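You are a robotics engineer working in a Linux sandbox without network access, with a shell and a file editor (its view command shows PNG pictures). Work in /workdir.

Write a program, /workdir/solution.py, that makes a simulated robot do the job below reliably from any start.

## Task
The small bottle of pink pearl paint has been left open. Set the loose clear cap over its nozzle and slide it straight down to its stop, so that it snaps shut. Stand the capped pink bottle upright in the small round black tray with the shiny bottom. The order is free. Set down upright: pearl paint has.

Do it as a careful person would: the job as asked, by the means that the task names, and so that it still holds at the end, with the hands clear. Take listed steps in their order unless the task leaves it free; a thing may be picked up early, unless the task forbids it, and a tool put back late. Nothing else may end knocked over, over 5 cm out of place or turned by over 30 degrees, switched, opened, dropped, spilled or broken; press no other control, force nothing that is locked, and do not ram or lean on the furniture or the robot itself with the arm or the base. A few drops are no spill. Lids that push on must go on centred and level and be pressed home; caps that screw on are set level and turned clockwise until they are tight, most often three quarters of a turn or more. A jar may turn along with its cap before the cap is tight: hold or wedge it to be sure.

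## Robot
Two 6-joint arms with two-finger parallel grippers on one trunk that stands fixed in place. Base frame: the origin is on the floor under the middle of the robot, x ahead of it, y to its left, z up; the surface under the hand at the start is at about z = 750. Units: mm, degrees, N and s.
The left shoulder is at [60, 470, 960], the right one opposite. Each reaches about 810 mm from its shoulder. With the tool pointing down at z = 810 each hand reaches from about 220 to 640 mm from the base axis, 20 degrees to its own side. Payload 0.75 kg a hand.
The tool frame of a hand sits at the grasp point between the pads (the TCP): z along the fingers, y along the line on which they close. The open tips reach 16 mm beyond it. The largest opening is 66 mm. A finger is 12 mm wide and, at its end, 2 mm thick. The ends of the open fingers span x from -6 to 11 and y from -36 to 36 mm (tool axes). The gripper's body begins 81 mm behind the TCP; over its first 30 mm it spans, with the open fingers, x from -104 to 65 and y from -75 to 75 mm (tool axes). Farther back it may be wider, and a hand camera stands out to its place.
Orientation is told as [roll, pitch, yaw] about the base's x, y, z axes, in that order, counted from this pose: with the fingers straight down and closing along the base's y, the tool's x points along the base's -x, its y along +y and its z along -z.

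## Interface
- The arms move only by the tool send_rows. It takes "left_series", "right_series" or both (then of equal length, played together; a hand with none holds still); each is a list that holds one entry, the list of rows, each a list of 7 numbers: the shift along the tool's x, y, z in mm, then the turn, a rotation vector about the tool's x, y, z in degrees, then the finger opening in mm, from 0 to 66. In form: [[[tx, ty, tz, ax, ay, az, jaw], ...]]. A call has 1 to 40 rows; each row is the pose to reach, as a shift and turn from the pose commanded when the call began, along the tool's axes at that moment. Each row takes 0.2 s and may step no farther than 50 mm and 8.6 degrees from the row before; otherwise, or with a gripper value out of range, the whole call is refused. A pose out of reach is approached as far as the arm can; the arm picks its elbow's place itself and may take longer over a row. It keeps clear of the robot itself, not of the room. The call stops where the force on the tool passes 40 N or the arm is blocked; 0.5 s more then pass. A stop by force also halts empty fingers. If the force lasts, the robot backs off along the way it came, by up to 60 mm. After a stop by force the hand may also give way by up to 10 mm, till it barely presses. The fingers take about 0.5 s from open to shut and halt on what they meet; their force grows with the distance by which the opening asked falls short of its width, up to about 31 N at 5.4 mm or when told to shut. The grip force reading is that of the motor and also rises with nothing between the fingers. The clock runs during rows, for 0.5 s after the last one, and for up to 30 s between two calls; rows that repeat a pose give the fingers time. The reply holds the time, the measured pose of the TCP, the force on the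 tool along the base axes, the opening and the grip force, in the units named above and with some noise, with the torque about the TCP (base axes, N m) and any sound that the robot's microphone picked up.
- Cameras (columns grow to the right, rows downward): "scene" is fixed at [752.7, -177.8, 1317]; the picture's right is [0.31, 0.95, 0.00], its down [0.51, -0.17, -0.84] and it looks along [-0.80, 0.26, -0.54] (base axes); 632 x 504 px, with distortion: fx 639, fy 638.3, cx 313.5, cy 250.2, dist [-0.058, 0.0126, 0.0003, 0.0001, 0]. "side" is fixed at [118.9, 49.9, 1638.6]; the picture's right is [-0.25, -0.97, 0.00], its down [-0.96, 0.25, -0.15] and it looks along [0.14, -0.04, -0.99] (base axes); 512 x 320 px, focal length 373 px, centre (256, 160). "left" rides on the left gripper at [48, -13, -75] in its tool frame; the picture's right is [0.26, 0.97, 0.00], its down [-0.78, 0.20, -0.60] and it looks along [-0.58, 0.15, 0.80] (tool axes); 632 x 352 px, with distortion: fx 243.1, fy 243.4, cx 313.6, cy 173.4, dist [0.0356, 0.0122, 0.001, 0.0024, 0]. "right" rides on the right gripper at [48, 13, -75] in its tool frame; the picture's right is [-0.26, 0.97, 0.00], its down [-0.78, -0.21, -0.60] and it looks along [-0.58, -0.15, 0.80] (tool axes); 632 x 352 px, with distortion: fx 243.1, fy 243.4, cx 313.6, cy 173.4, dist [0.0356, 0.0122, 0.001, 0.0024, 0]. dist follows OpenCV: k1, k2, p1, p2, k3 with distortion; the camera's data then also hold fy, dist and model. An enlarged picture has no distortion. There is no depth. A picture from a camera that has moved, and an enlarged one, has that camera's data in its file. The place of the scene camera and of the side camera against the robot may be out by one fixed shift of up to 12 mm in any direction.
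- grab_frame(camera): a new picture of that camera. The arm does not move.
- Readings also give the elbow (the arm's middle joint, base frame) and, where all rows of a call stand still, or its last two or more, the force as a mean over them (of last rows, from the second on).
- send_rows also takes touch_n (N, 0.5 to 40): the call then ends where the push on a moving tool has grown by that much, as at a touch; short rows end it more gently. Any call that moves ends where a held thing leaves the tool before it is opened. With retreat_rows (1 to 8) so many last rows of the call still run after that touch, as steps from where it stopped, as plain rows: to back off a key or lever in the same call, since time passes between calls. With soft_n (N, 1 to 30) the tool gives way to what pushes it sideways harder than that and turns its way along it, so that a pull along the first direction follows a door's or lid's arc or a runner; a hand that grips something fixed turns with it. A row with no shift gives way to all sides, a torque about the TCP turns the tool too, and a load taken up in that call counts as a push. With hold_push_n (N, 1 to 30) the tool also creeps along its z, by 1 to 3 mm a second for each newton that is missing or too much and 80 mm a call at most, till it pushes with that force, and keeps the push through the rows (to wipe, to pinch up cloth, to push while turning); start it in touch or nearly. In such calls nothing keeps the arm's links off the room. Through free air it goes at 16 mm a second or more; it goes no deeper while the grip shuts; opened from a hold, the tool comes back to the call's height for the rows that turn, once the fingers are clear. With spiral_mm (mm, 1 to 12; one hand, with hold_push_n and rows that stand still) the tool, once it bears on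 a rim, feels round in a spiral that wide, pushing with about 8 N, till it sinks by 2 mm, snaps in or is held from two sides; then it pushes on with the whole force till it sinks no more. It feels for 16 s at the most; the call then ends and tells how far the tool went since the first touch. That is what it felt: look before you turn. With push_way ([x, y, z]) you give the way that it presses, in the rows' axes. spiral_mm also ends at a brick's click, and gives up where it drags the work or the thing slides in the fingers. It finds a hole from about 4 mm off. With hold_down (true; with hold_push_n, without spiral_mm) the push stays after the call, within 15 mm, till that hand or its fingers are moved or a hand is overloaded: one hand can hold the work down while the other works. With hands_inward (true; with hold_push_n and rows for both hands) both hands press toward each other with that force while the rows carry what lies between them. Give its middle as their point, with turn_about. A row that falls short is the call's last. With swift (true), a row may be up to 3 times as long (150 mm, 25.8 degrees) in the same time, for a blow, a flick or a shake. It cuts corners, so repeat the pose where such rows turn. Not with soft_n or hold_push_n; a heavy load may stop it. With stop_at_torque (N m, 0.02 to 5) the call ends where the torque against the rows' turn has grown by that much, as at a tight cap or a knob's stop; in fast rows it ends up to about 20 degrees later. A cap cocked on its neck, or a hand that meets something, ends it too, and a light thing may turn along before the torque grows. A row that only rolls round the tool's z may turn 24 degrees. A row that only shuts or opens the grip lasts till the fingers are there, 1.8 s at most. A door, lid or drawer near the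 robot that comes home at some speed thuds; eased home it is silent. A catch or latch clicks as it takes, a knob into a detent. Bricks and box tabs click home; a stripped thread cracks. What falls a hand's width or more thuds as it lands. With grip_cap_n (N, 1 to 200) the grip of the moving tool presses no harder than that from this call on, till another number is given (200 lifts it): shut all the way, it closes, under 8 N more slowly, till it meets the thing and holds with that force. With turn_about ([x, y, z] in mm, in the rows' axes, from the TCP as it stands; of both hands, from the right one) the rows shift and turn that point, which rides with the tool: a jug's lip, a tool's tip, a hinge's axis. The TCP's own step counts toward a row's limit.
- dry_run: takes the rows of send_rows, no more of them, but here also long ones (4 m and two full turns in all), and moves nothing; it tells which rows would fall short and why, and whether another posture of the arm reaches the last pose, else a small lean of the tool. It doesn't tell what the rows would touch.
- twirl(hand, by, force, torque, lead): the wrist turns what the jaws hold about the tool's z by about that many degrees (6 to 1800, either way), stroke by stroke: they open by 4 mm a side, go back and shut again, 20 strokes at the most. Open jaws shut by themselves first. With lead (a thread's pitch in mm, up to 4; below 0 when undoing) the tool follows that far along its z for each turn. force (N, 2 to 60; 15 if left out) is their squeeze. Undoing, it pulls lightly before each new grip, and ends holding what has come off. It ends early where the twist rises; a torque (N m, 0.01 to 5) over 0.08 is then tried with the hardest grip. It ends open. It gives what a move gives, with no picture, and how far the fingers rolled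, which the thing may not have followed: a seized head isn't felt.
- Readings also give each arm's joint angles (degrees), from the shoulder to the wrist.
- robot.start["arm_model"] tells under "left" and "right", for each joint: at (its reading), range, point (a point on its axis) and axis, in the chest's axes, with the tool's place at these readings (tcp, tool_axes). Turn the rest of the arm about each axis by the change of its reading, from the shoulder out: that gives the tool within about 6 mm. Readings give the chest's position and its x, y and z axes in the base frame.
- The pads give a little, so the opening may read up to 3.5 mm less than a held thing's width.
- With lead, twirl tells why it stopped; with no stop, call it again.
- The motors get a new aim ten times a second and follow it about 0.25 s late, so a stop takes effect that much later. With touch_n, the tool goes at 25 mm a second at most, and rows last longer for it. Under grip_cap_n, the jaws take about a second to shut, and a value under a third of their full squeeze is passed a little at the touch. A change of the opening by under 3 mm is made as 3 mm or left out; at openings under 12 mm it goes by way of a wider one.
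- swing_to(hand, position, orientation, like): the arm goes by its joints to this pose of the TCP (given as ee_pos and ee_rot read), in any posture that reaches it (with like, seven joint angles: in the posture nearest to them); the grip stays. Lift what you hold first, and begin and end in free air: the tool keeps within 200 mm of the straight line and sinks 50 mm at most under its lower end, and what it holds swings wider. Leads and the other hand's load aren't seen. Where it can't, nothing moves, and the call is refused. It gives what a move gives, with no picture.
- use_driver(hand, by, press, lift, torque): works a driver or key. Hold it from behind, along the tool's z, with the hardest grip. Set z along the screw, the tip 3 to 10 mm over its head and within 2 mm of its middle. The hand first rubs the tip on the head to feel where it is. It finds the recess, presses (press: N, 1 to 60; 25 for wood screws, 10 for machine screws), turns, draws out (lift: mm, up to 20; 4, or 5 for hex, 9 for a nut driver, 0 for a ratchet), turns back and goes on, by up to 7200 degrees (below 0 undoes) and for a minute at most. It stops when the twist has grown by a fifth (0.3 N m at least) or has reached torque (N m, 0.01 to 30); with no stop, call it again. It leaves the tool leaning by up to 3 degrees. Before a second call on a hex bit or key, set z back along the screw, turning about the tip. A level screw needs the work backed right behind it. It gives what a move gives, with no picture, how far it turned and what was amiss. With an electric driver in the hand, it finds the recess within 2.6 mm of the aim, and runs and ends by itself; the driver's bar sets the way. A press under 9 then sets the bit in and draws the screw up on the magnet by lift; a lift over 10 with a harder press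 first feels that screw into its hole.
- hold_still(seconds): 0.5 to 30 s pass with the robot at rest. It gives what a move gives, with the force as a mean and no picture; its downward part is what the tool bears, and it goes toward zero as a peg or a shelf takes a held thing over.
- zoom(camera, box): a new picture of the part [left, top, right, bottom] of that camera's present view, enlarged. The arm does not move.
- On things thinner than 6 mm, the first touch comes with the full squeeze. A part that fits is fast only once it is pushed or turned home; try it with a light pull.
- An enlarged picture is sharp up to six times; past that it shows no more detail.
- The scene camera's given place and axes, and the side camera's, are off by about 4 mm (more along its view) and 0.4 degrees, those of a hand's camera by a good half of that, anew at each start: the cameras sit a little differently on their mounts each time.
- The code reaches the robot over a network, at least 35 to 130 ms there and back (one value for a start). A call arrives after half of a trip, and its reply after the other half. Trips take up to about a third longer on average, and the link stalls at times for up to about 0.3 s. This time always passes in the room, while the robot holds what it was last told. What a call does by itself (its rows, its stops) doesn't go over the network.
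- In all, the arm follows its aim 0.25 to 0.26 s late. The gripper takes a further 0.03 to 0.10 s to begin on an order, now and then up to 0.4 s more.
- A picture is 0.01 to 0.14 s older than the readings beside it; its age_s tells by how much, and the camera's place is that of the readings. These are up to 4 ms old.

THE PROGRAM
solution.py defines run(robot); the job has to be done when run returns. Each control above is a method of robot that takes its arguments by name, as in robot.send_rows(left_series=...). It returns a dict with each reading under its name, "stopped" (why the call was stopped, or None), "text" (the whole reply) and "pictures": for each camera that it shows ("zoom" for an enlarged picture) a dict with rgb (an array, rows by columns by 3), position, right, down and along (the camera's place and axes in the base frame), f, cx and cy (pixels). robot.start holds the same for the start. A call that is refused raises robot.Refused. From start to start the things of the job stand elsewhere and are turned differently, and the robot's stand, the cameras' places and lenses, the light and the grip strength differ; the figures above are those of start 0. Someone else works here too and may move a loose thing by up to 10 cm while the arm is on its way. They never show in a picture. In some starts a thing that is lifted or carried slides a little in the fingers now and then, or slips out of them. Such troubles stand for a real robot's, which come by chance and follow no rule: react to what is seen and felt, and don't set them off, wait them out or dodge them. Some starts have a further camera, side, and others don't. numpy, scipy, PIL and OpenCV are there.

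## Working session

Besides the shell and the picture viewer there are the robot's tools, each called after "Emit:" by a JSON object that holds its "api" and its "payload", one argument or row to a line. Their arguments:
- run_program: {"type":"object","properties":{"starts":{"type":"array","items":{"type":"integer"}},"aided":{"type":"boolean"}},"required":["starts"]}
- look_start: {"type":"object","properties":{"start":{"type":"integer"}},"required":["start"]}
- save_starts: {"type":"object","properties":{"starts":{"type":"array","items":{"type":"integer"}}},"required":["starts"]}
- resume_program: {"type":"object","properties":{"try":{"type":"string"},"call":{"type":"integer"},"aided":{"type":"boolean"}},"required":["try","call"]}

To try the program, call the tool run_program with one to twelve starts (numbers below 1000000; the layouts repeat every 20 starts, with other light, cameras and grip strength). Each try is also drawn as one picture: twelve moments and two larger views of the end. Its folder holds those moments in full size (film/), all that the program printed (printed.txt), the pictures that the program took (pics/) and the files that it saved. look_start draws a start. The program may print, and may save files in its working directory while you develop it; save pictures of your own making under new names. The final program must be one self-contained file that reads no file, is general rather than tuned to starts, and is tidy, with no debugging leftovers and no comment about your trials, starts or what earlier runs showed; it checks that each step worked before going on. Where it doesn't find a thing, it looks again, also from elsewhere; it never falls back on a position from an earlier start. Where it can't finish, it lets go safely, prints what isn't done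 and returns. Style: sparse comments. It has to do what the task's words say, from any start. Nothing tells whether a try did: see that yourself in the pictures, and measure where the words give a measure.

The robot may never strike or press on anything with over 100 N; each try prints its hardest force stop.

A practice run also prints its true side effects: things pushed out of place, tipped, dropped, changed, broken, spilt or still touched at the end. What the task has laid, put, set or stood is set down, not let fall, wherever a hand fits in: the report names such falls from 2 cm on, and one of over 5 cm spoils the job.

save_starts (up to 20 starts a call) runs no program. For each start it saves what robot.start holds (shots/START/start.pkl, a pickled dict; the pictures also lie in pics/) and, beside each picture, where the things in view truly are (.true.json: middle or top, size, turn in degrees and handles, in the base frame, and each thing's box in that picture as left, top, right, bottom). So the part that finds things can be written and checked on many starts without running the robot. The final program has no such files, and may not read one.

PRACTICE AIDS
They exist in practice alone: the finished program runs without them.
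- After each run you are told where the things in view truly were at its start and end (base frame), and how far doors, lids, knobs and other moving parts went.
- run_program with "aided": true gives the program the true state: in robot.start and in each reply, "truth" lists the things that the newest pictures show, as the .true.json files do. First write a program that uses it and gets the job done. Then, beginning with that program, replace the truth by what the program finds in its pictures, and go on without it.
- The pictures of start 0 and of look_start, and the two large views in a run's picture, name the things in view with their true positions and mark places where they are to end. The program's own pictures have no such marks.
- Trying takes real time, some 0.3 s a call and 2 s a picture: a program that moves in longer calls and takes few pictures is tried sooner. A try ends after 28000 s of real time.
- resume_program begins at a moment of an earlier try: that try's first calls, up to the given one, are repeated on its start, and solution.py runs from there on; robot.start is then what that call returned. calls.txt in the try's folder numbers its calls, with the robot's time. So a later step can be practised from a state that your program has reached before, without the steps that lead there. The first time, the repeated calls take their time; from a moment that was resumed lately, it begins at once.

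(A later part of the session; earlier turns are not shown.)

```bash
cd /workdir && cat src/c_vision.py
```

```text
# ---------------------------------------------------------------- pictures

class View:
    """A picture without distortion, with its camera's place."""

    def __init__(self, picture):
        self.rgb = picture['rgb']
        self.size = np.array(self.rgb.shape[1::-1])
        self.place = np.array(picture['position'], float)
        self.axes = np.array([picture[k] for k in ('right', 'down', 'along')], float)
        self.f = picture['f']
        self.centre = np.array([picture['cx'], picture['cy']]) - 0.5
        self.fingers = []
        self.cache = {}

    def smooth(self, blur):
        if blur not in self.cache:
            self.cache[blur] = cv2.GaussianBlur(self.rgb.astype(np.float32), (0, 0), blur) + 8
        return self.cache[blur]

    def colours(self, blur):
        return np.log(self.smooth(blur)) @ CHANNELS.T

    def sample(self, uv, blur):
        return cv2.remap(self.smooth(blur), uv.astype(np.float32), None, cv2.INTER_LINEAR,
                         borderMode=cv2.BORDER_REPLICATE)

    def project(self, points):
        d = (points - self.place) @ self.axes.T
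        return self.centre + self.f * d[..., :2] / np.maximum(d[..., 2:], 5.0)

    def lift(self, uv, z):
        ray = np.r_[(uv - self.centre) / self.f, 1] @ self.axes
        return self.place + ray * (z - self.place[2]) / min(ray[2], -1e-3)

    def scale(self, point):
        return self.f / max((point - self.place) @ self.axes[2], 5.0)

    def shows(self, uv, margin=0):
        return np.all((uv >= margin) & (uv <= self.size - 1 - margin), axis=-1)

    def hull(self, cloud):
        uv = self.project(cloud)
        order = cv2.convexHull(uv.astype(np.float32), returnPoints=False)[:, 0]
        side = np.roll(uv[order], -1, 0) - uv[order]
        length = np.linalg.norm(side, axis=1)
        return order, uv[order], length, side[:, ::-1] * [1, -1] / (length[:, None] + 1e-9)

    def hidden(self, uv, cloud, margin):
        _, corners, length, normals = self.hull(cloud)
        keep = length > 1e-3
        return (uv @ normals[keep].T - (corners * normals).sum(1)[keep]).max(1) < margin

    def open_area(self, clouds, margin):
        mask = np.ones(self.rgb.shape[:2], np.uint8)
        for cloud in clouds:
            cv2.fillConvexPoly(mask, np.round(self.hull(cloud)[1]).astype(np.int32), 0)
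        return cv2.erode(mask, np.ones((2 * margin + 1,) * 2, np.uint8))


def outline(view, shape, origin, axes, cover):
    """Visible edge points of a shape (in its own axes), their normals and their colour's sign."""
    clouds = [origin + part @ axes.T for part in shape.parts]
    depth = [np.linalg.norm(cloud.mean(0) - view.place) for cloud in clouds]
    spacing = np.clip(shape.grain * view.scale(origin), 2, 5)
    cover = [(cloud, 4) for cloud in cover]
    points, normals, signs = [], [], []
    for k in np.argsort(depth):
        order, _, length, normal = view.hull(clouds[k])
        ends = np.cumsum(length)
        along = np.arange(0, ends[-1], max(spacing, ends[-1] / 1500))
        i = np.searchsorted(ends, along, side='right')
        a, b = order[i], np.roll(order, -1)[i]
        share = 1 - (ends[i] - along) / length[i]
        far = (clouds[k] - view.place) @ view.axes[2]
        share = share * far[a] / (share * far[a] + (1 - share) * far[b])
        body = shape.parts[k][a] + share[:, None] * (shape.parts[k][b] - shape.parts[k][a])
        uv = view.project(origin + body @ axes.T)
        seen = view.shows(uv, 4)
        for cloud, margin in cover:
            seen &= ~view.hidden(uv, cloud, margin)
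        cover.append((clouds[k], 2))
        points.append(body[seen])
        normals.append(normal[i][seen])
        signs.append(np.full(seen.sum(), shape.signs[k]))
    return np.vstack(points), np.vstack(normals), np.concatenate(signs)


def slide(view, shape, origin, guesses, cover, reach):
    """Slides the outline over the picture, for each guess of the axes; best matches first."""
    scale = view.scale(origin)
    shrink = max(1.0, shape.grain * scale)
    small = lambda image: cv2.resize(image, None, fx=1 / shrink, fy=1 / shrink, interpolation=cv2.INTER_AREA)
    colour = cv2.GaussianBlur(small(view.colours(1.0)[..., shape.channel]), (0, 0), 1.0)
    slope = np.dstack(np.gradient(colour)[::-1])
    slope /= np.linalg.norm(slope, axis=2, keepdims=True) + shape.contrast
    slope *= small(view.open_area(cover, int(2 * shrink)))[..., None]
    pad = int(reach * scale / shrink) + 1
    slope = np.pad(slope, ((pad, pad), (pad, pad), (0, 0))).astype(np.float32)
    matches = []
    for axes in guesses:
        start = origin - axes @ shape.middle
        body, normals, signs = outline(view, shape, start, axes, [])
        if np.abs(signs).sum() < 8:
            continue
        cells = np.round((view.project(start + body @ axes.T) + 0.5) / shrink - 0.5).astype(int)
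        cells = np.clip(cells, 0, np.array(colour.shape[::-1]) - 1)
        kernel = np.zeros(colour.shape + (2,), np.float32)
        np.add.at(kernel, (cells[:, 1], cells[:, 0]), -normals * signs[:, None] / np.abs(signs).sum())
        scores = cv2.matchTemplate(slope, kernel, cv2.TM_CCORR)
        _, score, _, best = cv2.minMaxLoc(scores)
        shift = (np.array(best) - pad) * shrink / scale @ view.axes[:2]
        matches.append((score, start + shift, axes))
    return sorted(matches, key=lambda match: -match[0])


def edge_offsets(view, shape, uv, normals, signs, reach):
    """How far along each normal the picture's edge lies, and how clear that edge is."""
    stride = max(1.0, reach / 5)
    steps = np.arange(-6, 7) * stride if reach > 5 else np.arange(-reach - 1, reach + 2.0)
    rgb = view.sample(uv[:, None] + steps[None, :, None] * normals[:, None], 2.0 if stride > 2 else 1.0)
    colours = (np.log(rgb) if reach > 5 else rgb / rgb.mean(1, keepdims=True)) @ CHANNELS.T
    slope = (colours[:, :-2] - colours[:, 2:]) / 2
    strength = np.linalg.norm(slope * EDGE_WEIGHTS, axis=2)
    if reach > 5:
        signed = slope[..., shape.channel] * signs[:, None] * EDGE_WEIGHTS[shape.channel]
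        strength = np.where(signs[:, None] != 0, np.maximum(signed, 0), 0.3 * strength)
    steps = steps[1:-1]
    best = (strength * np.exp(-0.5 * (steps / reach) ** 2)).argmax(1).clip(1, len(steps) - 2)
    before, peak, after = (strength[np.arange(len(uv)), best + k] for k in (-1, 0, 1))
    fine = (0.5 * (after - before) / np.maximum(2 * peak - before - after, 1e-6)).clip(-1, 1)
    return steps[best] + fine * stride, peak / (peak + 0.02)


def refine(view, shape, origin, axes, cover, doubt, frame=np.eye(3)):
    """Fits the outline to the edges; doubt is how far shift and turn may stray along the frame's axes."""
    stiffness = np.kron(np.eye(2), frame) @ np.diag(np.asarray(doubt, float) ** -2) @ np.kron(np.eye(2), frame).T
    moved = np.zeros(6)
    grain = shape.grain * view.scale(origin)
    for reach in [max(6.0, k * grain) for k in (4, 3, 2, 1.5)] + [4, 3, 2, 2]:
        body, normals, signs = outline(view, shape, origin, axes, cover)
        if len(body) < 20:
            return None
        points = origin + body @ axes.T
        offsets, clear = edge_offsets(view, shape, view.project(points), normals, signs, reach)
        d = (points - view.place) @ view.axes.T
        pull = np.c_[normals, -(normals * d[:, :2]).sum(1) / d[:, 2]] @ view.axes * view.f / d[:, 2:]
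        pivot = origin + axes @ shape.middle
        jacobian = np.c_[pull, np.radians(np.cross(points - pivot, pull))]
        step, spread = np.zeros(6), 0.35 * reach
        for width in (3, 1.5, 1, 1):
            weights = clear / (1 + ((jacobian @ step - offsets) / (width * spread)) ** 2) / (2 * spread) ** 2
            step = np.linalg.solve((jacobian.T * weights) @ jacobian + stiffness,
                                   (jacobian.T * weights) @ offsets - stiffness @ moved)
        moved += step
        axes = turn(step[3:]) @ axes
        origin = pivot + step[:3] - axes @ shape.middle
    uv = view.project(origin + np.vstack(shape.parts) @ axes.T)
    free = view.shows(uv)
    for cloud in cover:
        free &= ~view.hidden(uv, cloud, 0)
    return Sighting(shape, origin, axes, agreement(view, shape, origin, axes, cover), free.mean())


def agreement(view, shape, origin, axes, cover):
    """From 0 to 1: how well the picture's colour changes across the outline as it should."""
    body, normals, signs = outline(view, shape, origin, axes, cover)
    if np.abs(signs).sum() < 15:
        return 0.0
    uv = view.project(origin + body @ axes.T)
    gap = max(2.0, 1.2 * shape.grain * view.scale(origin))
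    ways = np.stack([-normals, normals, normals[:, ::-1] * [1, -1], normals[:, ::-1] * [-1, 1]], 1)
    colour = np.log(view.sample(uv[:, None] + gap * ways, 2.0 if gap > 3 else 1.0)) @ CHANNELS[shape.channel]
    across, along = colour[:, 0] - colour[:, 1], colour[:, 2] - colour[:, 3]
    return float(signs @ (across / (np.hypot(across, along) + 2 * shape.contrast)) / np.abs(signs).sum())


def match(view, shape, middle, guesses, reach, doubt, cover=(), frame=np.eye(3), tries=1):
    cover = view.fingers + list(cover)
    found = [refine(view, shape, origin, axes, cover, doubt, frame)
             for _, origin, axes in slide(view, shape, middle, guesses, cover, reach)[:tries]]
    return max(filter(None, found), key=lambda s: s.score, default=None)


def candidates(view, shape):
    """Places on the table that have the shape's colours, likeliest first."""
    x, y = np.meshgrid(np.arange(180, 640, 2.0), np.arange(-380, 440, 2.0), indexing='ij')
    grid = np.dstack([x, y, np.full_like(x, TABLE + shape.middle[2])])
    uv = view.project(grid).astype(np.float32)
    seen = cv2.remap(view.open_area(view.fingers, 4), uv, None, cv2.INTER_NEAREST).astype(np.float32)
    if seen.sum() < 500:
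        return []
    colours = np.log(view.sample(uv, 0.8)) @ CHANNELS.T
    pink, cool, bright = np.moveaxis(colours - np.median(colours[seen > 0], 0), 2, 0)

    def around(values, mm):
        return cv2.GaussianBlur((values * seen).astype(np.float32), (0, 0), mm / 2)

    if shape is CAP:
        spots = np.stack([around(c, 3) / np.maximum(around(1, 3), 0.7) for c in (pink, cool, bright)])
        rings = np.stack([np.roll(spots, np.round(9 * heading(a)[:2]).astype(int), (1, 2)) for a in range(0, 360, 30)])
        rosy, pale, _ = spots - np.percentile(rings, 75, axis=0)
        light = spots[2] - np.median(rings[:, 2], 0)
        score = np.minimum(rosy / 0.04, 1) + np.clip(pale / 0.2, -0.5, 0.3) + 4 * np.minimum(light + 0.05, 0)
        score -= 8 * np.percentile(np.abs(rings[:, 0]), 75, axis=0) + 3 * (1 - around(1, 4))
        score -= 3 * around((np.abs(around(pink, 1.5)) > 0.18) | (bright > 1.2), 6)
    elif shape is TRAY:
        score = around((around(cool, 2) > 0.06) & (bright < -0.2) & (np.abs(around(pink, 3)) < 0.15) & (x > 200), 25)
        score -= around(bright > 0.5, 25)
    else:
        paint = (pink > 0.15) & (cool > 0.35) if shape is OTHER_BOTTLE else (pink > 0.25) & (cool < 0.35)
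        score = around(paint, 6) * (0.5 + np.minimum(10 * around(pink < -0.08, 15), 0.5))
    score = score * seen
    window = np.ones((31, 31) if shape is TRAY else (15, 15), np.uint8)
    peaks = (score >= cv2.dilate(score, window)) & (score > 0.33)
    return list(grid[peaks][np.argsort(-score[peaks])])
```

```bash
cd /workdir && cat src/d_hand.py src/e_plan.py
```

```text
# ---------------------------------------------------------------- arms

class Setback(Exception):
    """A step did not work; the table has to be looked at afresh."""


class Arm:
    """Kinematics of one arm, in the frame of its readings."""
    JOINTS = [0, 1, 3, 4, 5, 6]

    def __init__(self, start, side):
        model = start['arm_model'][side]
        chest, centre = np.array(start['chest axes']).T, np.array(start['chest position'])
        self.zero = np.array(model['at'])[self.JOINTS]
        self.limits = np.array(model['range'])[self.JOINTS]
        self.points = np.array(model['point'])[self.JOINTS] @ chest.T + centre
        self.axes = np.array([unit(chest @ model['axis'][k]) for k in self.JOINTS])
        self.tcp = chest @ model['tcp'] + centre
        self.tool = Rotation.from_matrix(chest @ np.array(model['tool_axes']).T).as_matrix()
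        self.shoulder = self.points[1]
        self.wrist = self.tool.T @ (self.points[4] - self.tcp)
        self.length = np.linalg.norm(self.points[[2, 4]] - self.points[[1, 2]], axis=1).sum()

    def forward(self, q):
        """Position, axes and the Jacobian (mm and degrees per degree) of the tool."""
        R, shift, axes, points = np.eye(3), np.zeros(3), [], []
        for axis, point, angle in zip(self.axes, self.points, q - self.zero):
            axes.append(R @ axis)
            points.append(R @ point + shift)
            step = turn(axis * angle)
            shift = shift + R @ (point - step @ point)
            R = R @ step
        p = R @ self.tcp + shift
        return p, R @ self.tool, np.hstack([np.radians(np.cross(axes, p - points)), axes]).T

    def inverse(self, p, R, q):
        q = np.array(q, float)
        for _ in range(50):
            at, axes, jacobian = self.forward(q)
            error = np.r_[p - at, turn_vector(R @ axes.T)]
            if np.abs(error).max() < 1e-3:
                return q
            step = np.linalg.solve(jacobian.T @ jacobian + 1e-6 * np.eye(6), jacobian.T @ error)
            q += step / max(1, np.abs(step).max() / 15)
        return None

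    def slack(self, p, R):
        return self.length - np.linalg.norm(p + R @ self.wrist - self.shoulder)

    def posture(self, p, R):
        """Joint angles for that pose with the elbow up, or None."""
        if self.slack(p, R) < 6:
            return None
        seed = self.zero.copy()
        seed[0] += self.axes[0, 2] * (azimuth(p + R @ self.wrist - self.shoulder) - azimuth(self.tcp - self.shoulder))
        twist = self.forward(seed)[1].T @ R
        seed[5] += np.sign(self.axes[5] @ self.tool[:, 2]) * azimuth([twist[0, 0] + twist[1, 1], twist[1, 0] - twist[0, 1]])
        q = self.inverse(p, R, seed)
        if q is None:
            return None
        q[5] = (q[5] + 180) % 360 - 180
        return q if np.all((q > self.limits[:, 0] + 6) & (q < self.limits[:, 1] - 6)) else None


class Camera:
    def __init__(self, robot, name):
        self.robot, self.name = robot, name
        self.lens = View(robot.start['pictures'][name])

    def snap(self, box):
        return View(self.robot.zoom(camera=self.name, box=[int(round(v)) for v in box])['pictures']['zoom'])

    def placed(self, view):
        return view

    def look(self, points=None, margin=0.0):
        """A picture enlarged on the points, or the whole view; None if they are outside it."""
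        size = self.lens.size
        if points is None:
            return self.placed(self.snap([0, 0, *size]))
        lens = self.placed(copy.copy(self.lens))
        uv = lens.project(points)
        if lens.shows(uv).mean() < 0.3:
            return None
        spare = margin * lens.scale(points.mean(0))
        low, high = np.maximum(uv.min(0) - spare, 0), np.minimum(uv.max(0) + spare, size)
        half = size * np.clip(((high - low) / size).max(), 1 / 6, 1) / 2
        centre = np.clip((low + high) / 2, half, size - half)
        return self.placed(self.snap([*(centre - half), *(centre + half)]))


class Hand(Camera):
    """One arm with its gripper and camera. Poses are corrected by what the camera has shown of the table."""
    # Degrees that each joint gives under one newton metre.
    GIVE = np.array([0.2, 0.2, 0.2, 0.3, 0.3, 0.3])

    def __init__(self, robot, side):
        super().__init__(robot, side)
        self.sign = 1 if side == 'left' else -1
        self.arm = Arm(robot.start, side)
        self.reading = robot.start
        self.lean, self.rise = np.eye(3), 0.0
        self.mount, self.calibrated = (np.zeros(3), np.eye(3)), False
        self.aim, self.aim_known = self.read_pose(), False
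        self.jaw = 66.0
        p, R = self.read_pose()
        self.lens.place, self.lens.axes = R.T @ (self.lens.place - p), self.lens.axes @ R
        # How far each joint stays off its command while its angle falls and while it grows.
        self.lag = np.array([[0.12, 2.6, 0.6, 0.1, 0.1, 0.2], [-0.12, 0.35, -0.1, -0.1, -0.1, -0.2]])

    def read(self, name):
        return np.array(self.reading[f'{self.name}_{name}'], float)

    @property
    def opening(self):
        return float(self.read('opening'))

    def read_pose(self):
        return self.read('ee_pos'), Rotation.from_euler('xyz', self.read('ee_rot'), degrees=True).as_matrix() @ DOWN

    def pose(self):
        p, R = self.read_pose()
        return p + self.rise * UP, self.lean @ R

    def raw(self, p, R):
        return p - self.rise * UP, self.lean.T @ R

    def joints(self):
        read = self.read('joint angles')[Arm.JOINTS]
        q = self.arm.inverse(*self.read_pose(), read)
        return read if q is None else q

    def posture(self, p, R):
        q = self.arm.posture(*self.raw(p, R))
        if q is None:
            raise Setback(f'a place is beyond the reach of the {self.name} arm')
        return q

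    def swing(self, p, R):
        like = np.insert(self.posture(p, R), 2, 0.0)
        p, R = self.raw(p, R)
        rpy = Rotation.from_matrix(R @ DOWN).as_euler('xyz', degrees=True)
        self.reading = self.robot.swing_to(hand=self.name, position=p.tolist(), orientation=rpy.tolist(), like=like.tolist())
        self.aim, self.aim_known = (p, R), True
        self.check_stop()

    def check_stop(self):
        if self.reading['stopped']:
            self.aim, self.aim_known = self.read_pose(), False
            raise Setback(f'the {self.name} arm was stopped: {self.reading["stopped"]}')

    def send(self, poses):
        """Commands a run of poses, cut into rows and calls that the robot accepts."""
        path = [self.aim]
        for p, R in poses:
            p0, R0 = path[-1]
            spin = turn_vector(R @ R0.T)
            parts = int(max(np.linalg.norm(p - p0) / 35, np.linalg.norm(spin) / 8)) + 1
            path += [(p0 + (p - p0) * k / parts, turn(spin * k / parts) @ R0) for k in range(1, parts + 1)]
        for first in range(1, len(path), 40):
            (p0, R0), chunk = self.aim, path[first:first + 40]
            rows = [np.r_[R0.T @ (p - p0), turn_vector(R0.T @ R), self.jaw].tolist() for p, R in chunk]
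            self.reading = self.robot.send_rows(**{self.name + '_series': [rows]})
            self.aim = chunk[-1]
            self.check_stop()

    def trail(self, change):
        return self.lag.mean(0) + np.clip(change / 0.06, -1, 1) * (self.lag[1] - self.lag[0]) / 2

    def go(self, p=None, R=None, step=14.0, load=None):
        """Moves in a straight line, commanding each joint ahead by what its friction and weight take."""
        here, axes = self.pose()
        p, R = here if p is None else p, axes if R is None else R
        start, goal = self.joints(), self.posture(p, R)
        count = int(max(3, np.linalg.norm(p - here) / step + 1, np.abs(goal - start).max() / 5 + 1))
        path = [start]
        for share in np.arange(1, count + 1) / count:
            blend = start + (goal - start) * share
            q = self.arm.inverse(here + (p - here) * share - self.rise * UP, self.arm.forward(blend)[1], blend)
            path.append(blend if q is None else q)
        changes = np.diff(path, axis=0) * count
        commands = path[1:] - self.trail(changes)
        if load:
            commands -= self.GIVE * np.degrees(self.arm.forward(start)[2][2]) * load / 1000
        before = self.arm.inverse(*self.aim, start)
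        if before is not None:
            commands[0] += 0.25 * (before - start + path[1] - commands[0])
        self.send([self.arm.forward(q)[:2] for q in [*commands, commands[-1]]])
        if load is None and self.aim_known and np.linalg.norm(p - here) > 12:
            reached = self.joints()
            for j in np.flatnonzero((np.abs(changes[-1]) > 0.06) & ((reached - start) * np.sign(changes[-1]) > 0.05)):
                way = int(changes[-1, j] > 0)
                self.lag[way, j] += 0.3 * np.clip(reached[j] - commands[-1, j] - self.lag[way, j], -0.4, 0.4)

    def between(self, R0, R1, share, p):
        """The axes that the tool has that far along the way to the pose (p, R1)."""
        return self.lean @ self.arm.forward(self.joints() + share * (self.posture(p, R1) - self.joints()))[1]

    def settle(self, p, R, tolerance=0.7, step=14.0):
        for _ in range(5):
            self.go(p, R, step)
            if np.linalg.norm(self.pose()[0] - p) < tolerance:
                break

    def grip(self, opening):
        self.jaw = float(opening)
        self.send([self.aim] * 4)

    def bear_down(self, p, R, force, lowest):
        """Sinks along the vertical through p until something bears that force; False if nothing does."""
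        load = 0.0
        for _ in range(30):
            height = self.pose()[0][2]
            if height < lowest:
                break
            self.go(at_height(p, height - 1.5), R, load=load)
            sank = height - self.pose()[0][2]
            if sank < 0.5 and load >= force:
                return True
            load = min(force, load + max(3.0, load / 2)) if sank < 0.5 else load if sank < 2.5 else 0.0
        return False

    def to_room(self, held):
        p, R = self.pose()
        return held._replace(foot=p + R @ held.foot, axes=R @ held.axes)

    def to_tool(self, seen):
        p, R = self.pose()
        return seen._replace(foot=R.T @ (seen.foot - p), axes=R.T @ seen.axes)

    def snap(self, box):
        view = super().snap(box)
        p, R = self.read_pose()
        view.place, view.axes = R.T @ (view.place - p), view.axes @ R
        return view

    def placed(self, view):
        (p, R), (offset, twist) = self.pose(), self.mount
        view.place = p + R @ twist.T @ (view.place - offset)
        view.axes = view.axes @ twist @ R.T
        view.fingers = [p + part @ R.T for part in fingers(self.opening).parts]
        return view

    def calibrate(self):
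        """Finds, once, how the camera sits on the gripper from the outline of the open fingers."""
        if self.calibrated:
            return
        shape = fingers(self.opening)
        centre, half = self.lens.project(shape.middle), self.lens.size / 5
        view = self.snap([*(centre - half), *(centre + half)])
        seen = match(view, shape, shape.middle, [np.eye(3)], 5, [2, 2, 3, 0.2, 0.2, 0.2])
        self.calibrated = seen is not None and seen.score > 0.35
        if self.calibrated:
            self.mount = seen.foot, seen.axes

    def level(self, seen, floor):
        """Takes a thing that stands on the floor as the measure of vertical and of height; gives it corrected."""
        p = self.pose()[0]
        fix = turn_onto(seen.axis, UP)
        foot = p + fix @ (seen.foot - p)
        self.lean = fix @ self.lean
        self.rise += floor - foot[2]
        return seen._replace(foot=at_height(foot, floor), axes=fix @ seen.axes)


# ---------------------------------------------------------------- planning

CRUISE = TABLE + 138
PINCH = np.array([2.0, 0.0, 11.0])
GRIP = {'cap': (8.5, 32.0), 'pink bottle': (27.0, 44.0)}  # height of the grip on the thing, opening on the way in


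def girth(shape):
    return np.vstack(shape.parts)[:, 0].max()


def standing(shape, foot):
    return Sighting(shape, foot, np.eye(3))


def lying(shape, spot, yaw):
    axes = turn(yaw * UP) @ turn([0, 90, 0])
    return Sighting(shape, spot + girth(shape) * UP - axes @ shape.middle, axes)


def cap_on(bottle):
    return Sighting(CAP, bottle.foot + SEAT * bottle.axis, bottle.axes)


def gripper_points(opening):
    """Points on the fingers, on the gripper's body and on the camera's line of sight."""
    share = np.linspace(0, 1, 7)[:, None, None]
    jaws = [part[:4] + share * (part[4:] - part[:4]) for part in fingers(opening).parts]
    body = [[x, y, z] for x in np.linspace(-104, 65, 9) for y in np.linspace(-75, 75, 8) for z in (-81, -111)]
    camera = [[x, y, z] for x, z in ((65, -62), (48, -75)) for y in (-35, 0, 35)]
    sight = PINCH + share[1:, 0] * [46, 0, -86]
    return np.vstack([*jaws[0], *jaws[1], body, camera, sight])


def bulk(seen):
    """Balls (x, y, z, radius) that fill a thing."""
    if seen.shape is TRAY:
        balls = [[*(43 * heading(a) + 7 * UP), 5] for a in range(0, 360, 10)]
    elif seen.shape is CAP:
        balls = [[0, 0, 9, 10]]
    else:
        balls = [[0, 0, z, r] for z, r in ((12, 14), (27, 14), (42, 14), (58, 9), (70, 9), (80, 8))]
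    balls = np.array(balls, float)
    return np.c_[seen.foot + balls[:, :3] @ seen.axes.T, balls[:, 3]]


def clearance(points, others):
    if not others:
        return 100.0
    balls = np.vstack([bulk(seen) for seen in others])
    return (np.linalg.norm(points[:, None] - balls[:, :3], axis=2) - balls[:, 3]).min()


def grip_place(seen, R):
    """Where the tool has to be, with those axes, to pinch the thing while the tips stay off what it rests on."""
    height, opening = GRIP[seen.shape.name]
    p = seen.foot + height * seen.axis - R @ PINCH
    tips = p + np.array([[x, y * (opening / 2 + 2), 16] for x in (-2, 8) for y in (-1, 1)]) @ R.T
    floor = seen.foot[2] + 3.5 if seen.upright else seen.middle[2] - girth(seen.shape) + 2.5
    return p + R[:, 2] / R[2, 2] * max(0.0, floor - tips[:, 2].min())


def way_in(p, R):
    """The places passed on the way down to p: at cruising height with p in view, and a little short of p."""
    far = p - R[:, 2] * max(42.0, (p[2] - CRUISE) / R[2, 2] if tilt_of(R) > 0 else 0.0)
    return at_height(far, max(CRUISE, far[2])), p - 42 * R[:, 2]


def strain(hand, seen, R, others):
    """How awkward it is to hold the thing with those axes; infinite if it cannot be done."""
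    p = grip_place(seen, R)
    far, near = way_in(p, R)
    slack = min(hand.arm.slack(*hand.raw(place, R)) for place in (far, near, p))
    points = gripper_points(GRIP[seen.shape.name][1]) @ R.T
    body = (p + points)[points @ R[:, 2] < -50]
    headroom = (body[:, 2] - np.where(body[:, 0] < PLATE_EDGE, PLATE_TOP, TABLE)).min() - 6
    if slack < 12 or headroom < 4:
        return np.inf
    room = min(clearance(place + points, others) for place in (far, (far + near) / 2, near, (near + p) / 2, p))
    postures = [hand.arm.posture(*hand.raw(place, R)) for place in (p, far)] if room > 3 else [None]
    if any(q is None or abs(q[5]) > 160 for q in postures):
        return np.inf
    q = postures[0]
    return ((max(0, 50 - slack) / 10) ** 2 + (max(0, 30 - min(room, headroom)) / 5) ** 2
            + abs(q[5]) / 90 + abs(q[3]) / 45 + (tilt_of(R) / 17) ** 2)


def best_stance(hand, seen, tilt, others):
    """(strain, axes) of the easiest way to hold a thing with the fingers at that angle to its axis."""
    outward = azimuth(seen.foot - hand.arm.shoulder)
    options = [(0.0, tool_axes(outward + swing, tilt)) for swing in range(-150, 151, 15)]
    if not seen.upright:
        across = turn_onto(UP, seen.axis) @ tool_axes(azimuth(seen.axis) + (180 if tilt < 0 else 0), tilt)
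        options = [(abs(roll) / 3, turn(roll * seen.axis) @ across) for roll in (0, -10, 10, -20, 20)]
    return min(((extra + strain(hand, seen, R, others), R) for extra, R in options), key=lambda option: option[0])


def best_carry(hands, start, end, start_others, end_others):
    """(hand, axes at the start, axes at the end) for taking a thing from one place to another, or None."""
    tilts = (0, 10, 20, 28, 35) if start.upright else [way * a for a in range(42, 139, 6) for way in (1, -1)]
    # A cap rights itself when it is put down with a lean.
    lean = 18 if start.shape is CAP and end.upright and not start.upright else 0
    plans = []
    for hand in hands:
        for tilt in tilts:
            if abs(tilt) - lean < 60 or not end.upright:
                first, R0 = best_stance(hand, start, tilt, start_others)
                if first < np.inf:
                    last, R1 = best_stance(hand, end, tilt - np.sign(tilt) * lean, end_others)
                    plans.append((first + last, hand, R0, R1))
    best = min(plans, key=lambda plan: plan[0], default=[np.inf])
    return best[1:] if best[0] < np.inf else None
```

```bash
cd /workdir && cat src/f_job.py
```

```text
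# ---------------------------------------------------------------- the job

TRAY_FLOOR = TABLE + 2
LEANING = [turn([a, b, 0]) for a in (0, -4, 4) for b in (0, -4, 4)]
LYING = [turn(a * UP) @ turn([0, 90, 0]) for a in range(0, 360, 12)]
TURNED = [turn(a * UP) for a in range(0, 45, 9)]
SWEEPS = [(140, 1000, (255, 345, 435)), (40, 950, (225, 290, 360, 430)), (250, 970, (235, 310, 390, 470))]

# What a hand holds: the thing in the tool's axes, and the opening that it was last seen with.
Load = namedtuple('Load', 'hand held width')


class Replan(Exception):
    """Things are not as they were planned for, but their places are known."""


def convincing(seen, share):
    return seen is not None and seen.share >= share and seen.score > (0.55 if seen.shape is CAP else 0.45)


class Job:
    def __init__(self, robot):
        self.robot = robot
        self.hands = [Hand(robot, 'right'), Hand(robot, 'left')]
        self.scene = Camera(robot, 'scene')
        self.known, self.lost = {}, set()
        self.load = None
        self.push = 16.0
        self.cap_tried = self.snapped = self.done = False

    # ---- seeing

    def others(self, *shapes):
        return [seen for seen in self.known.values() if all(seen.shape is not shape for shape in shapes)]

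    def knows(self, shape):
        return shape.name in self.known and shape.name not in self.lost

    def off_tray(self, seen):
        return apart(seen.foot, self.known[TRAY.name].foot) if TRAY.name in self.known else np.inf

    def accept(self, camera, seen):
        if isinstance(camera, Hand) and seen.upright and seen.shape.name in GRIP and seen.share > 0.75:
            seen = camera.level(seen, TRAY_FLOOR if self.off_tray(seen) < 35 else TABLE)
        self.known[seen.shape.name] = seen
        self.lost.discard(seen.shape.name)
        return seen

    def identify(self, camera, shape, spot, reach, cover=()):
        """Looks closely at a spot for the shape, standing or lying."""
        span = np.linalg.norm(np.vstack(shape.parts) - shape.middle, axis=1).max()
        points = spot + span * np.vstack([np.eye(3), -np.eye(3)]) * [1, 1, 0 if shape is TRAY else 1]
        view = camera.look(points, reach)
        if view is None:
            return None
        if shape is TRAY:
            starts = [spot + reach * np.array([x, y, 0]) for x in (0, -0.6, 0.6) for y in (0, -0.6, 0.6)]
            fits = [match(view, shape, start, TURNED, reach / 2, [20, 20, 3, 0.3, 0.3, 8], cover) for start in starts]
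        else:
            high, low = (view.lift(view.project(spot), TABLE + z) for z in (shape.middle[2], girth(shape)))
            fits = [match(view, shape, high, LEANING, reach, [20, 20, 15, 4, 4, 4], cover),
                    match(view, shape, low, LYING, reach, [20, 20, 10, 6, 6, 10], cover, tries=2)]
            tolerance = 12 + 0.05 * np.linalg.norm(spot - view.place)
            fits = [seen for seen in fits if seen and abs((seen.middle - (high if seen.upright else low))[2]) < tolerance]
        return max((seen for seen in fits if convincing(seen, 0.45)), key=lambda seen: seen.score, default=None)

    def scan(self, camera, shapes, cover=()):
        """Searches a camera's whole view for the shapes."""
        view = None
        for shape in shapes:
            if view is None:
                view = camera.look()
                view.fingers += list(cover)
            for spot in candidates(view, shape)[:3 if shape is CAP else 2]:
                seen = self.identify(camera, shape, spot, 30 if shape is TRAY else 10, cover)
                if seen and (shape is not CAP or clearance(seen.middle[None], self.others(CAP, TRAY)) > 2):
                    self.accept(camera, seen)
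                    view = None
                    break

    def survey(self, wanted):
        """Passes the hands over the table until the wanted shape, and if possible the others, are known."""
        def missing():
            shapes = [BOTTLE, TRAY, OTHER_BOTTLE] + ([] if self.snapped else [CAP])
            return [shape for shape in shapes if not self.knows(shape)]

        for y, z, xs in SWEEPS:
            for hand in self.hands:
                for x in xs:
                    place, R = np.array([x, hand.sign * y, z], float), tool_axes(-15 * hand.sign)
                    if missing() and hand.arm.slack(*hand.raw(place, R)) > 15:
                        self.travel(hand, place, R)
                        hand.grip(66)
                        hand.calibrate()
                        self.scan(hand, missing())
            if missing():
                self.park(*self.hands)
                self.scan(self.scene, missing())
            if self.knows(wanted):
                return

    def find(self, shape):
        if not self.knows(shape):
            self.survey(shape)
        if not self.knows(shape):
            raise Setback(f'the {shape.name} cannot be found')
        return self.known[shape.name]

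    def track(self, hand, seen, reach, cover=()):
        """Fits a thing again near where it is expected; None if it is not there."""
        view = hand.look(np.vstack(seen.clouds), reach)
        again = view and match(view, seen.shape, seen.middle, [seen.axes], reach, [10, 10, 8, 4, 4, 4], cover)
        return again if convincing(again, 0.3) else None

    def locate(self, hand, seen):
        """Finds a thing on arriving above it, also if it has been moved meanwhile."""
        name = seen.shape.name
        cover = hand.to_room(self.load.held).clouds if self.load else []
        cover += [cloud for other in self.others(CAP, TRAY) for cloud in other.clouds if seen.shape is TRAY]
        again = self.identify(hand, seen.shape, seen.middle, 22, cover)
        if again:
            return self.accept(hand, again)
        self.lost.add(name)
        for camera in (hand, self.scene):
            self.scan(camera, [seen.shape], cover)
            if self.knows(seen.shape):
                return self.known[name]
        raise Setback(f'the {name} is no longer where it was')

    def wears_cap(self, hand, bottle):
        cap = cap_on(bottle)
        view = hand.look(np.vstack(cap.clouds), 10)
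        seen = view and match(view, CAP, cap.middle, [cap.axes], 2, [1, 1, 2, 2, 2, 2], bottle.clouds[:3])
        return bool(seen) and seen.score > 0.4 and np.linalg.norm(seen.middle - cap.middle) < 5

    def weigh_up(self):
        """Measures anew how the thing sits in the fingers."""
        hand, held, width = self.load
        if hand.opening < 6:
            raise Setback(f'the {held.shape.name} has slipped out')
        seen, R = hand.to_room(held), hand.pose()[1]
        view = hand.look(np.vstack(seen.clouds), 8)
        behind = [cloud for other in self.others(TRAY) for cloud in other.clouds]
        doubt = [4, 1, 4, 1.5, 10, 1.5]
        best = view and refine(view, held.shape, seen.foot, seen.axes, view.fingers + behind, doubt, R)
        steady = abs(hand.opening - width) < 0.6
        if view and not (steady and best and best.score > 0.65):
            swings = [turn(a * R[:, 1]) @ seen.axes for a in (0, -8, 8, -16, 16, -28, 28)]
            for drop in np.array([0, 0.2, 0.4, 0.6]) * held.shape.middle[2]:
                slid = match(view, held.shape, seen.middle - drop * UP, swings, 5, doubt, behind, R, tries=2)
                if convincing(slid, 0.7 * best.share if best else 0.3) and slid.score > (best.score if best else 0) + 0.08:
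                    best = slid
        if convincing(best, 0.2):
            self.load = Load(hand, hand.to_tool(best), hand.opening)
        elif not steady:
            raise Setback(f'the {held.shape.name} has shifted in the fingers')

    def free_spots(self, shape, near):
        """Places between the arms with room around them, nearest first."""
        spots = [np.array([x, y, TABLE], float) for x in range(270, 391, 30) for y in range(-150, 151, 30)]
        others = self.others(shape)
        spots = [spot for spot in spots if all(apart(spot, seen.middle) > 85 for seen in others)]
        return sorted(spots, key=lambda spot: apart(spot, near))

    # ---- moving

    def lift(self, hand, height=CRUISE):
        p = hand.pose()[0]
        if p[2] < height - 6:
            hand.go(at_height(p, height))

    def park(self, *hands):
        for hand in hands:
            home = np.array([300.0, 380.0 * hand.sign, 1000.0])
            if not hand.aim_known or np.linalg.norm(hand.pose()[0] - home) > 40:
                self.lift(hand, 930)
                hand.swing(home, tool_axes(-15 * hand.sign))

    def travel(self, hand, p, R):
        self.park(*(other for other in self.hands if other is not hand or not hand.aim_known))
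        self.lift(hand)
        hand.go(p, R)

    def pick(self, hand, seen, R, carrier=None):
        """Grips a thing; a cap that sits on a bottle is aimed at through that carrier."""
        def aim():
            return grip_place(cap_on(watched) if carrier else watched, R)

        watched = before = carrier or seen
        self.travel(hand, way_in(aim(), R)[0], R)
        hand.calibrate()
        self.scan(hand, [shape for shape in (BOTTLE, OTHER_BOTTLE) if shape is not watched.shape])
        watched = self.locate(hand, watched)
        if apart(watched.middle, before.middle) > 35 or angle_between(watched.axis, before.axis) > 20:
            raise Replan
        if clearance(aim() + gripper_points(GRIP[seen.shape.name][1]) @ R.T, self.others(CAP, watched.shape)) < 1:
            raise Replan
        hand.grip(GRIP[seen.shape.name][1])
        for stage in range(6):
            if not watched.upright:
                R = turn((azimuth(watched.axis) - azimuth(before.axis)) * UP) @ R
            hand.settle([*way_in(aim(), R), aim()][min(stage, 2)], R, (6.0, 2.5, 0.9)[min(stage, 2)], step=10)
            before, watched = watched, self.track(hand, watched, 10 if stage < 2 else 6) if stage else watched
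            if watched is None:
                raise Setback(f'the {before.shape.name} is lost from sight')
            if stage == 1:
                watched = self.accept(hand, watched)
            if stage > 1 and np.linalg.norm(aim() - hand.pose()[0]) < 1.8:
                break
        hand.grip(0)
        if hand.opening < 2 * girth(seen.shape) - 7.5:
            raise Setback(f'the fingers missed the {seen.shape.name}')
        self.load = Load(hand, hand.to_tool(cap_on(watched) if carrier else watched), hand.opening)
        self.known.pop(seen.shape.name, None)
        return watched

    def hold_over(self, goal, R, height=0.0):
        """The tool's pose, near those axes, that holds the load that high above the goal and in its attitude."""
        held = self.load.held
        R = turn_onto(R @ held.axis, goal.axis) @ R
        return goal.foot + height * UP - R @ held.foot, R

    def carry(self, goal, R):
        """Takes the load above the goal, as low as what stands in the way allows, and checks it after each leg."""
        hand, held, _ = self.load
        seen = hand.to_room(held)
        way = np.linspace(at_height(seen.middle, TABLE + 45), at_height(goal.middle, TABLE + 45), 20)
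        height = TABLE + (30 if seen.upright and goal.upright else 45)
        if clearance(way, self.others(TRAY, CAP)) < (35 if seen.upright and goal.upright else 90):
            height = TABLE + 112
        hand.go(hand.pose()[0] + max(0.0, height - seen.foot[2]) * UP, step=8)
        for _ in range(8):
            self.weigh_up()
            p, R = self.hold_over(goal, R, height - goal.foot[2])
            here, axes = hand.pose()
            share = 1 / np.ceil(np.linalg.norm(p - here) / 70 + 1e-6)
            hand.go(here + share * (p - here), hand.between(axes, R, share, p), step=10)
            if share == 1:
                break
        self.weigh_up()

    def set_down(self, goal, R):
        """Lowers the load into the place and attitude of the goal, lets go and leaves."""
        hand = self.load.hand
        p, R = self.hold_over(goal, R)
        hand.go(p + 14 * UP, R, step=8) if hand.pose()[0][2] > p[2] + 18 else None
        hand.settle(p + 5 * UP, R, 1.5, step=8)
        if not hand.bear_down(p, R, 3.0, p[2] - 12):
            raise Setback(f'the {goal.shape.name} did not touch down')
        self.let_go(hand)
        self.known[goal.shape.name] = goal

    def let_go(self, hand):
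        self.load = None
        hand.go(load=0)
        hand.grip(min(66.0, hand.opening + 20))
        p, R = hand.pose()
        hand.go(way_in(p, R)[1], R, step=8)
        self.lift(hand)

    # ---- the steps

    def restand(self, seen):
        """Stands a thing between the arms; one that lies awkwardly is first laid down in a better way."""
        shape, others = seen.shape, self.others(seen.shape)
        spots = self.free_spots(shape, seen.middle if not seen.upright else np.array([320.0, 0, 0]))[:8]
        goals = [standing(shape, spot) for spot in spots]
        goals += [lying(shape, spot, yaw) for spot in spots for yaw in (60, -60) if not seen.upright]
        for goal in goals:
            plan = best_carry(self.hands, seen, goal, others, others)
            if plan and (goal.upright or best_carry(self.hands, goal, standing(shape, at_height(goal.middle, TABLE)), others, others)):
                break
        else:
            raise Setback(f'no hand can get at the {shape.name}')
        hand, R0, R = plan
        self.pick(hand, seen, R0)
        if shape is CAP and goal.upright:
            axis = R @ self.load.held.axis
            goal = goal._replace(foot=goal.foot + girth(CAP) * np.hypot(*axis[:2]) * UP, axes=turn_onto(UP, axis))
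        self.carry(goal, R)
        self.set_down(goal, R)
        self.locate(hand, goal)

    def cap_bottle(self, cap, bottle):
        plan = cap.upright and best_carry(self.hands, cap, cap_on(bottle), self.others(CAP), self.others(CAP, BOTTLE))
        if not plan:
            return self.restand(cap)
        hand, R0, R = plan
        self.pick(hand, cap, R0)
        self.lift(hand)
        bottle = self.known[BOTTLE.name]
        for _ in range(4):
            p, R = self.hold_over(cap_on(standing(BOTTLE, bottle.foot)), R, 46)
            hand.go(p - 20 * at_height(R[:, 2], 0), R)
            before, bottle = bottle, self.locate(hand, bottle)
            if not bottle.upright:
                raise Setback('the bottle has fallen')
            if apart(bottle.foot, before.foot) < 8:
                break
        self.weigh_up()
        self.cap_tried = True
        for height in (32, 24, 24, 24, 24):
            hand.settle(*self.hold_over(cap_on(bottle), R, height), 0.8 if height < 30 else 4.0, step=8)
            cap = hand.to_room(self.load.held)
            bottle = self.track(hand, bottle, 8, cap.clouds)
            if bottle is None or abs(hand.opening - self.load.width) > 0.6:
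                raise Setback('the cap cannot be lined up with the nozzle')
            bottle = self.accept(hand, bottle)
            cap = hand.to_room(self.load.held)
            if height < 30 and apart(cap.foot, bottle.foot) < 1.2 and angle_between(cap.axis, UP) < 1.5:
                break
        p, R = self.hold_over(cap_on(bottle), R)
        hand.settle(p + 12 * UP, R, 0.9, step=4)
        again = self.track(hand, bottle, 6, hand.to_room(self.load.held).clouds)
        if again is None or apart(again.foot, bottle.foot) > 4 or not again.upright:
            raise Setback('the nozzle has not gone into the cap')
        hand.settle(p + 4 * UP, R, 0.9, step=3)
        self.press(bottle, R)

    def press(self, bottle, R):
        """Presses the held cap home, harder each time, until the bottle follows a light pull."""
        hand, held, _ = self.load
        p, R = self.hold_over(cap_on(bottle), R)
        self.load = None
        while not self.snapped:
            hand.bear_down(p, R, self.push, p[2] - 5)
            hand.go(load=0)
            seated = hand.pose()[0]
            for _ in range(3):
                if hand.pose()[0][2] < seated[2] + 5.5:
                    hand.go(seated + 8 * UP, R, step=3, load=0)
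            raised = self.track(hand, bottle, 10, hand.to_room(held).clouds)
            self.snapped = raised is not None and raised.foot[2] > bottle.foot[2] + 3.5
            if not self.snapped and self.push >= 30:
                hand.bear_down(p, R, 3.0, p[2] - 5)
                raise Setback('the cap does not snap shut')
            self.push = min(30.0, self.push + 7)
        hand.bear_down(seated, R, 3.0, seated[2] - 5)
        self.let_go(hand)

    def look_at(self, bottle):
        """(hand, axes) after a hand has taken a look at the standing bottle from above."""
        cap = cap_on(bottle)
        plan = best_carry(self.hands, cap, cap, *[self.others(CAP, BOTTLE)] * 2)
        if plan is None:
            return None
        hand, R, _ = plan
        self.travel(hand, way_in(grip_place(cap, R), R)[0], R)
        hand.grip(66)
        hand.calibrate()
        if apart(self.locate(hand, bottle).middle, bottle.middle) > 25:
            raise Replan
        return hand, R

    def deliver(self, bottle, tray):
        goal = standing(BOTTLE, at_height(tray.foot, TRAY_FLOOR))
        others = self.others(BOTTLE)
        plan = best_carry(self.hands, bottle, goal, others, others)
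        if plan is None:
            return self.restand(bottle)
        hand, R0, R = plan
        self.pick(hand, bottle, R0)
        for _ in range(4):
            self.carry(goal, R)
            before, goal = goal, standing(BOTTLE, at_height(self.locate(hand, self.known[TRAY.name]).foot, TRAY_FLOOR))
            if apart(goal.foot, before.foot) < 8:
                break
        self.set_down(goal, R)
        self.inspect(hand)

    def inspect(self, hand):
        bottle = self.locate(hand, self.known[BOTTLE.name])
        self.locate(hand, self.known[TRAY.name])
        self.snapped = self.wears_cap(hand, bottle) or self.snapped
        self.done = self.snapped and bottle.upright and self.off_tray(bottle) < 18

    def advance(self):
        """Does the next thing that is needed."""
        bottle = self.find(BOTTLE)
        if not bottle.upright:
            return self.restand(bottle)
        if self.snapped:
            return self.deliver(bottle, self.find(TRAY))
        stance = self.cap_tried and self.look_at(bottle)
        bottle = self.known[BOTTLE.name]
        if stance and self.wears_cap(stance[0], bottle):
            bottle = self.pick(stance[0], cap_on(bottle), stance[1], carrier=bottle)
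            return self.press(bottle, stance[1])
        self.cap_tried = False
        self.cap_bottle(self.find(CAP), self.known[BOTTLE.name])

    def recover(self):
        """Puts down what is held, frees the hands and looks where the loose things have got to."""
        if self.load and self.load.hand.opening > 6:
            hand, held, _ = self.load
            seen = hand.to_room(held)
            spot = self.free_spots(held.shape, seen.middle)[0]
            goal = standing(held.shape, spot) if seen.axis[2] > 0.7 else lying(held.shape, spot, azimuth(seen.axis))
            R = best_stance(hand, goal, tilt_of(turn_onto(seen.axis, UP) @ hand.pose()[1]), self.others(held.shape))[1]
            self.carry(goal, R)
            self.set_down(goal, R)
        self.load = None
        for hand in self.hands:
            if hand.pose()[0][2] < CRUISE - 15 or hand.opening < 20:
                hand.grip(44)
                self.let_go(hand)


def run(robot):
    job = Job(robot)
    setbacks = 0
    for _ in range(30):
        try:
            if setbacks:
                job.recover()
            job.advance()
        except Replan:
            pass
        except (Setback, robot.Refused) as trouble:
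            print(trouble)
            setbacks += 1
        if job.done or setbacks > 8:
            break
    job.park(*job.hands)
```

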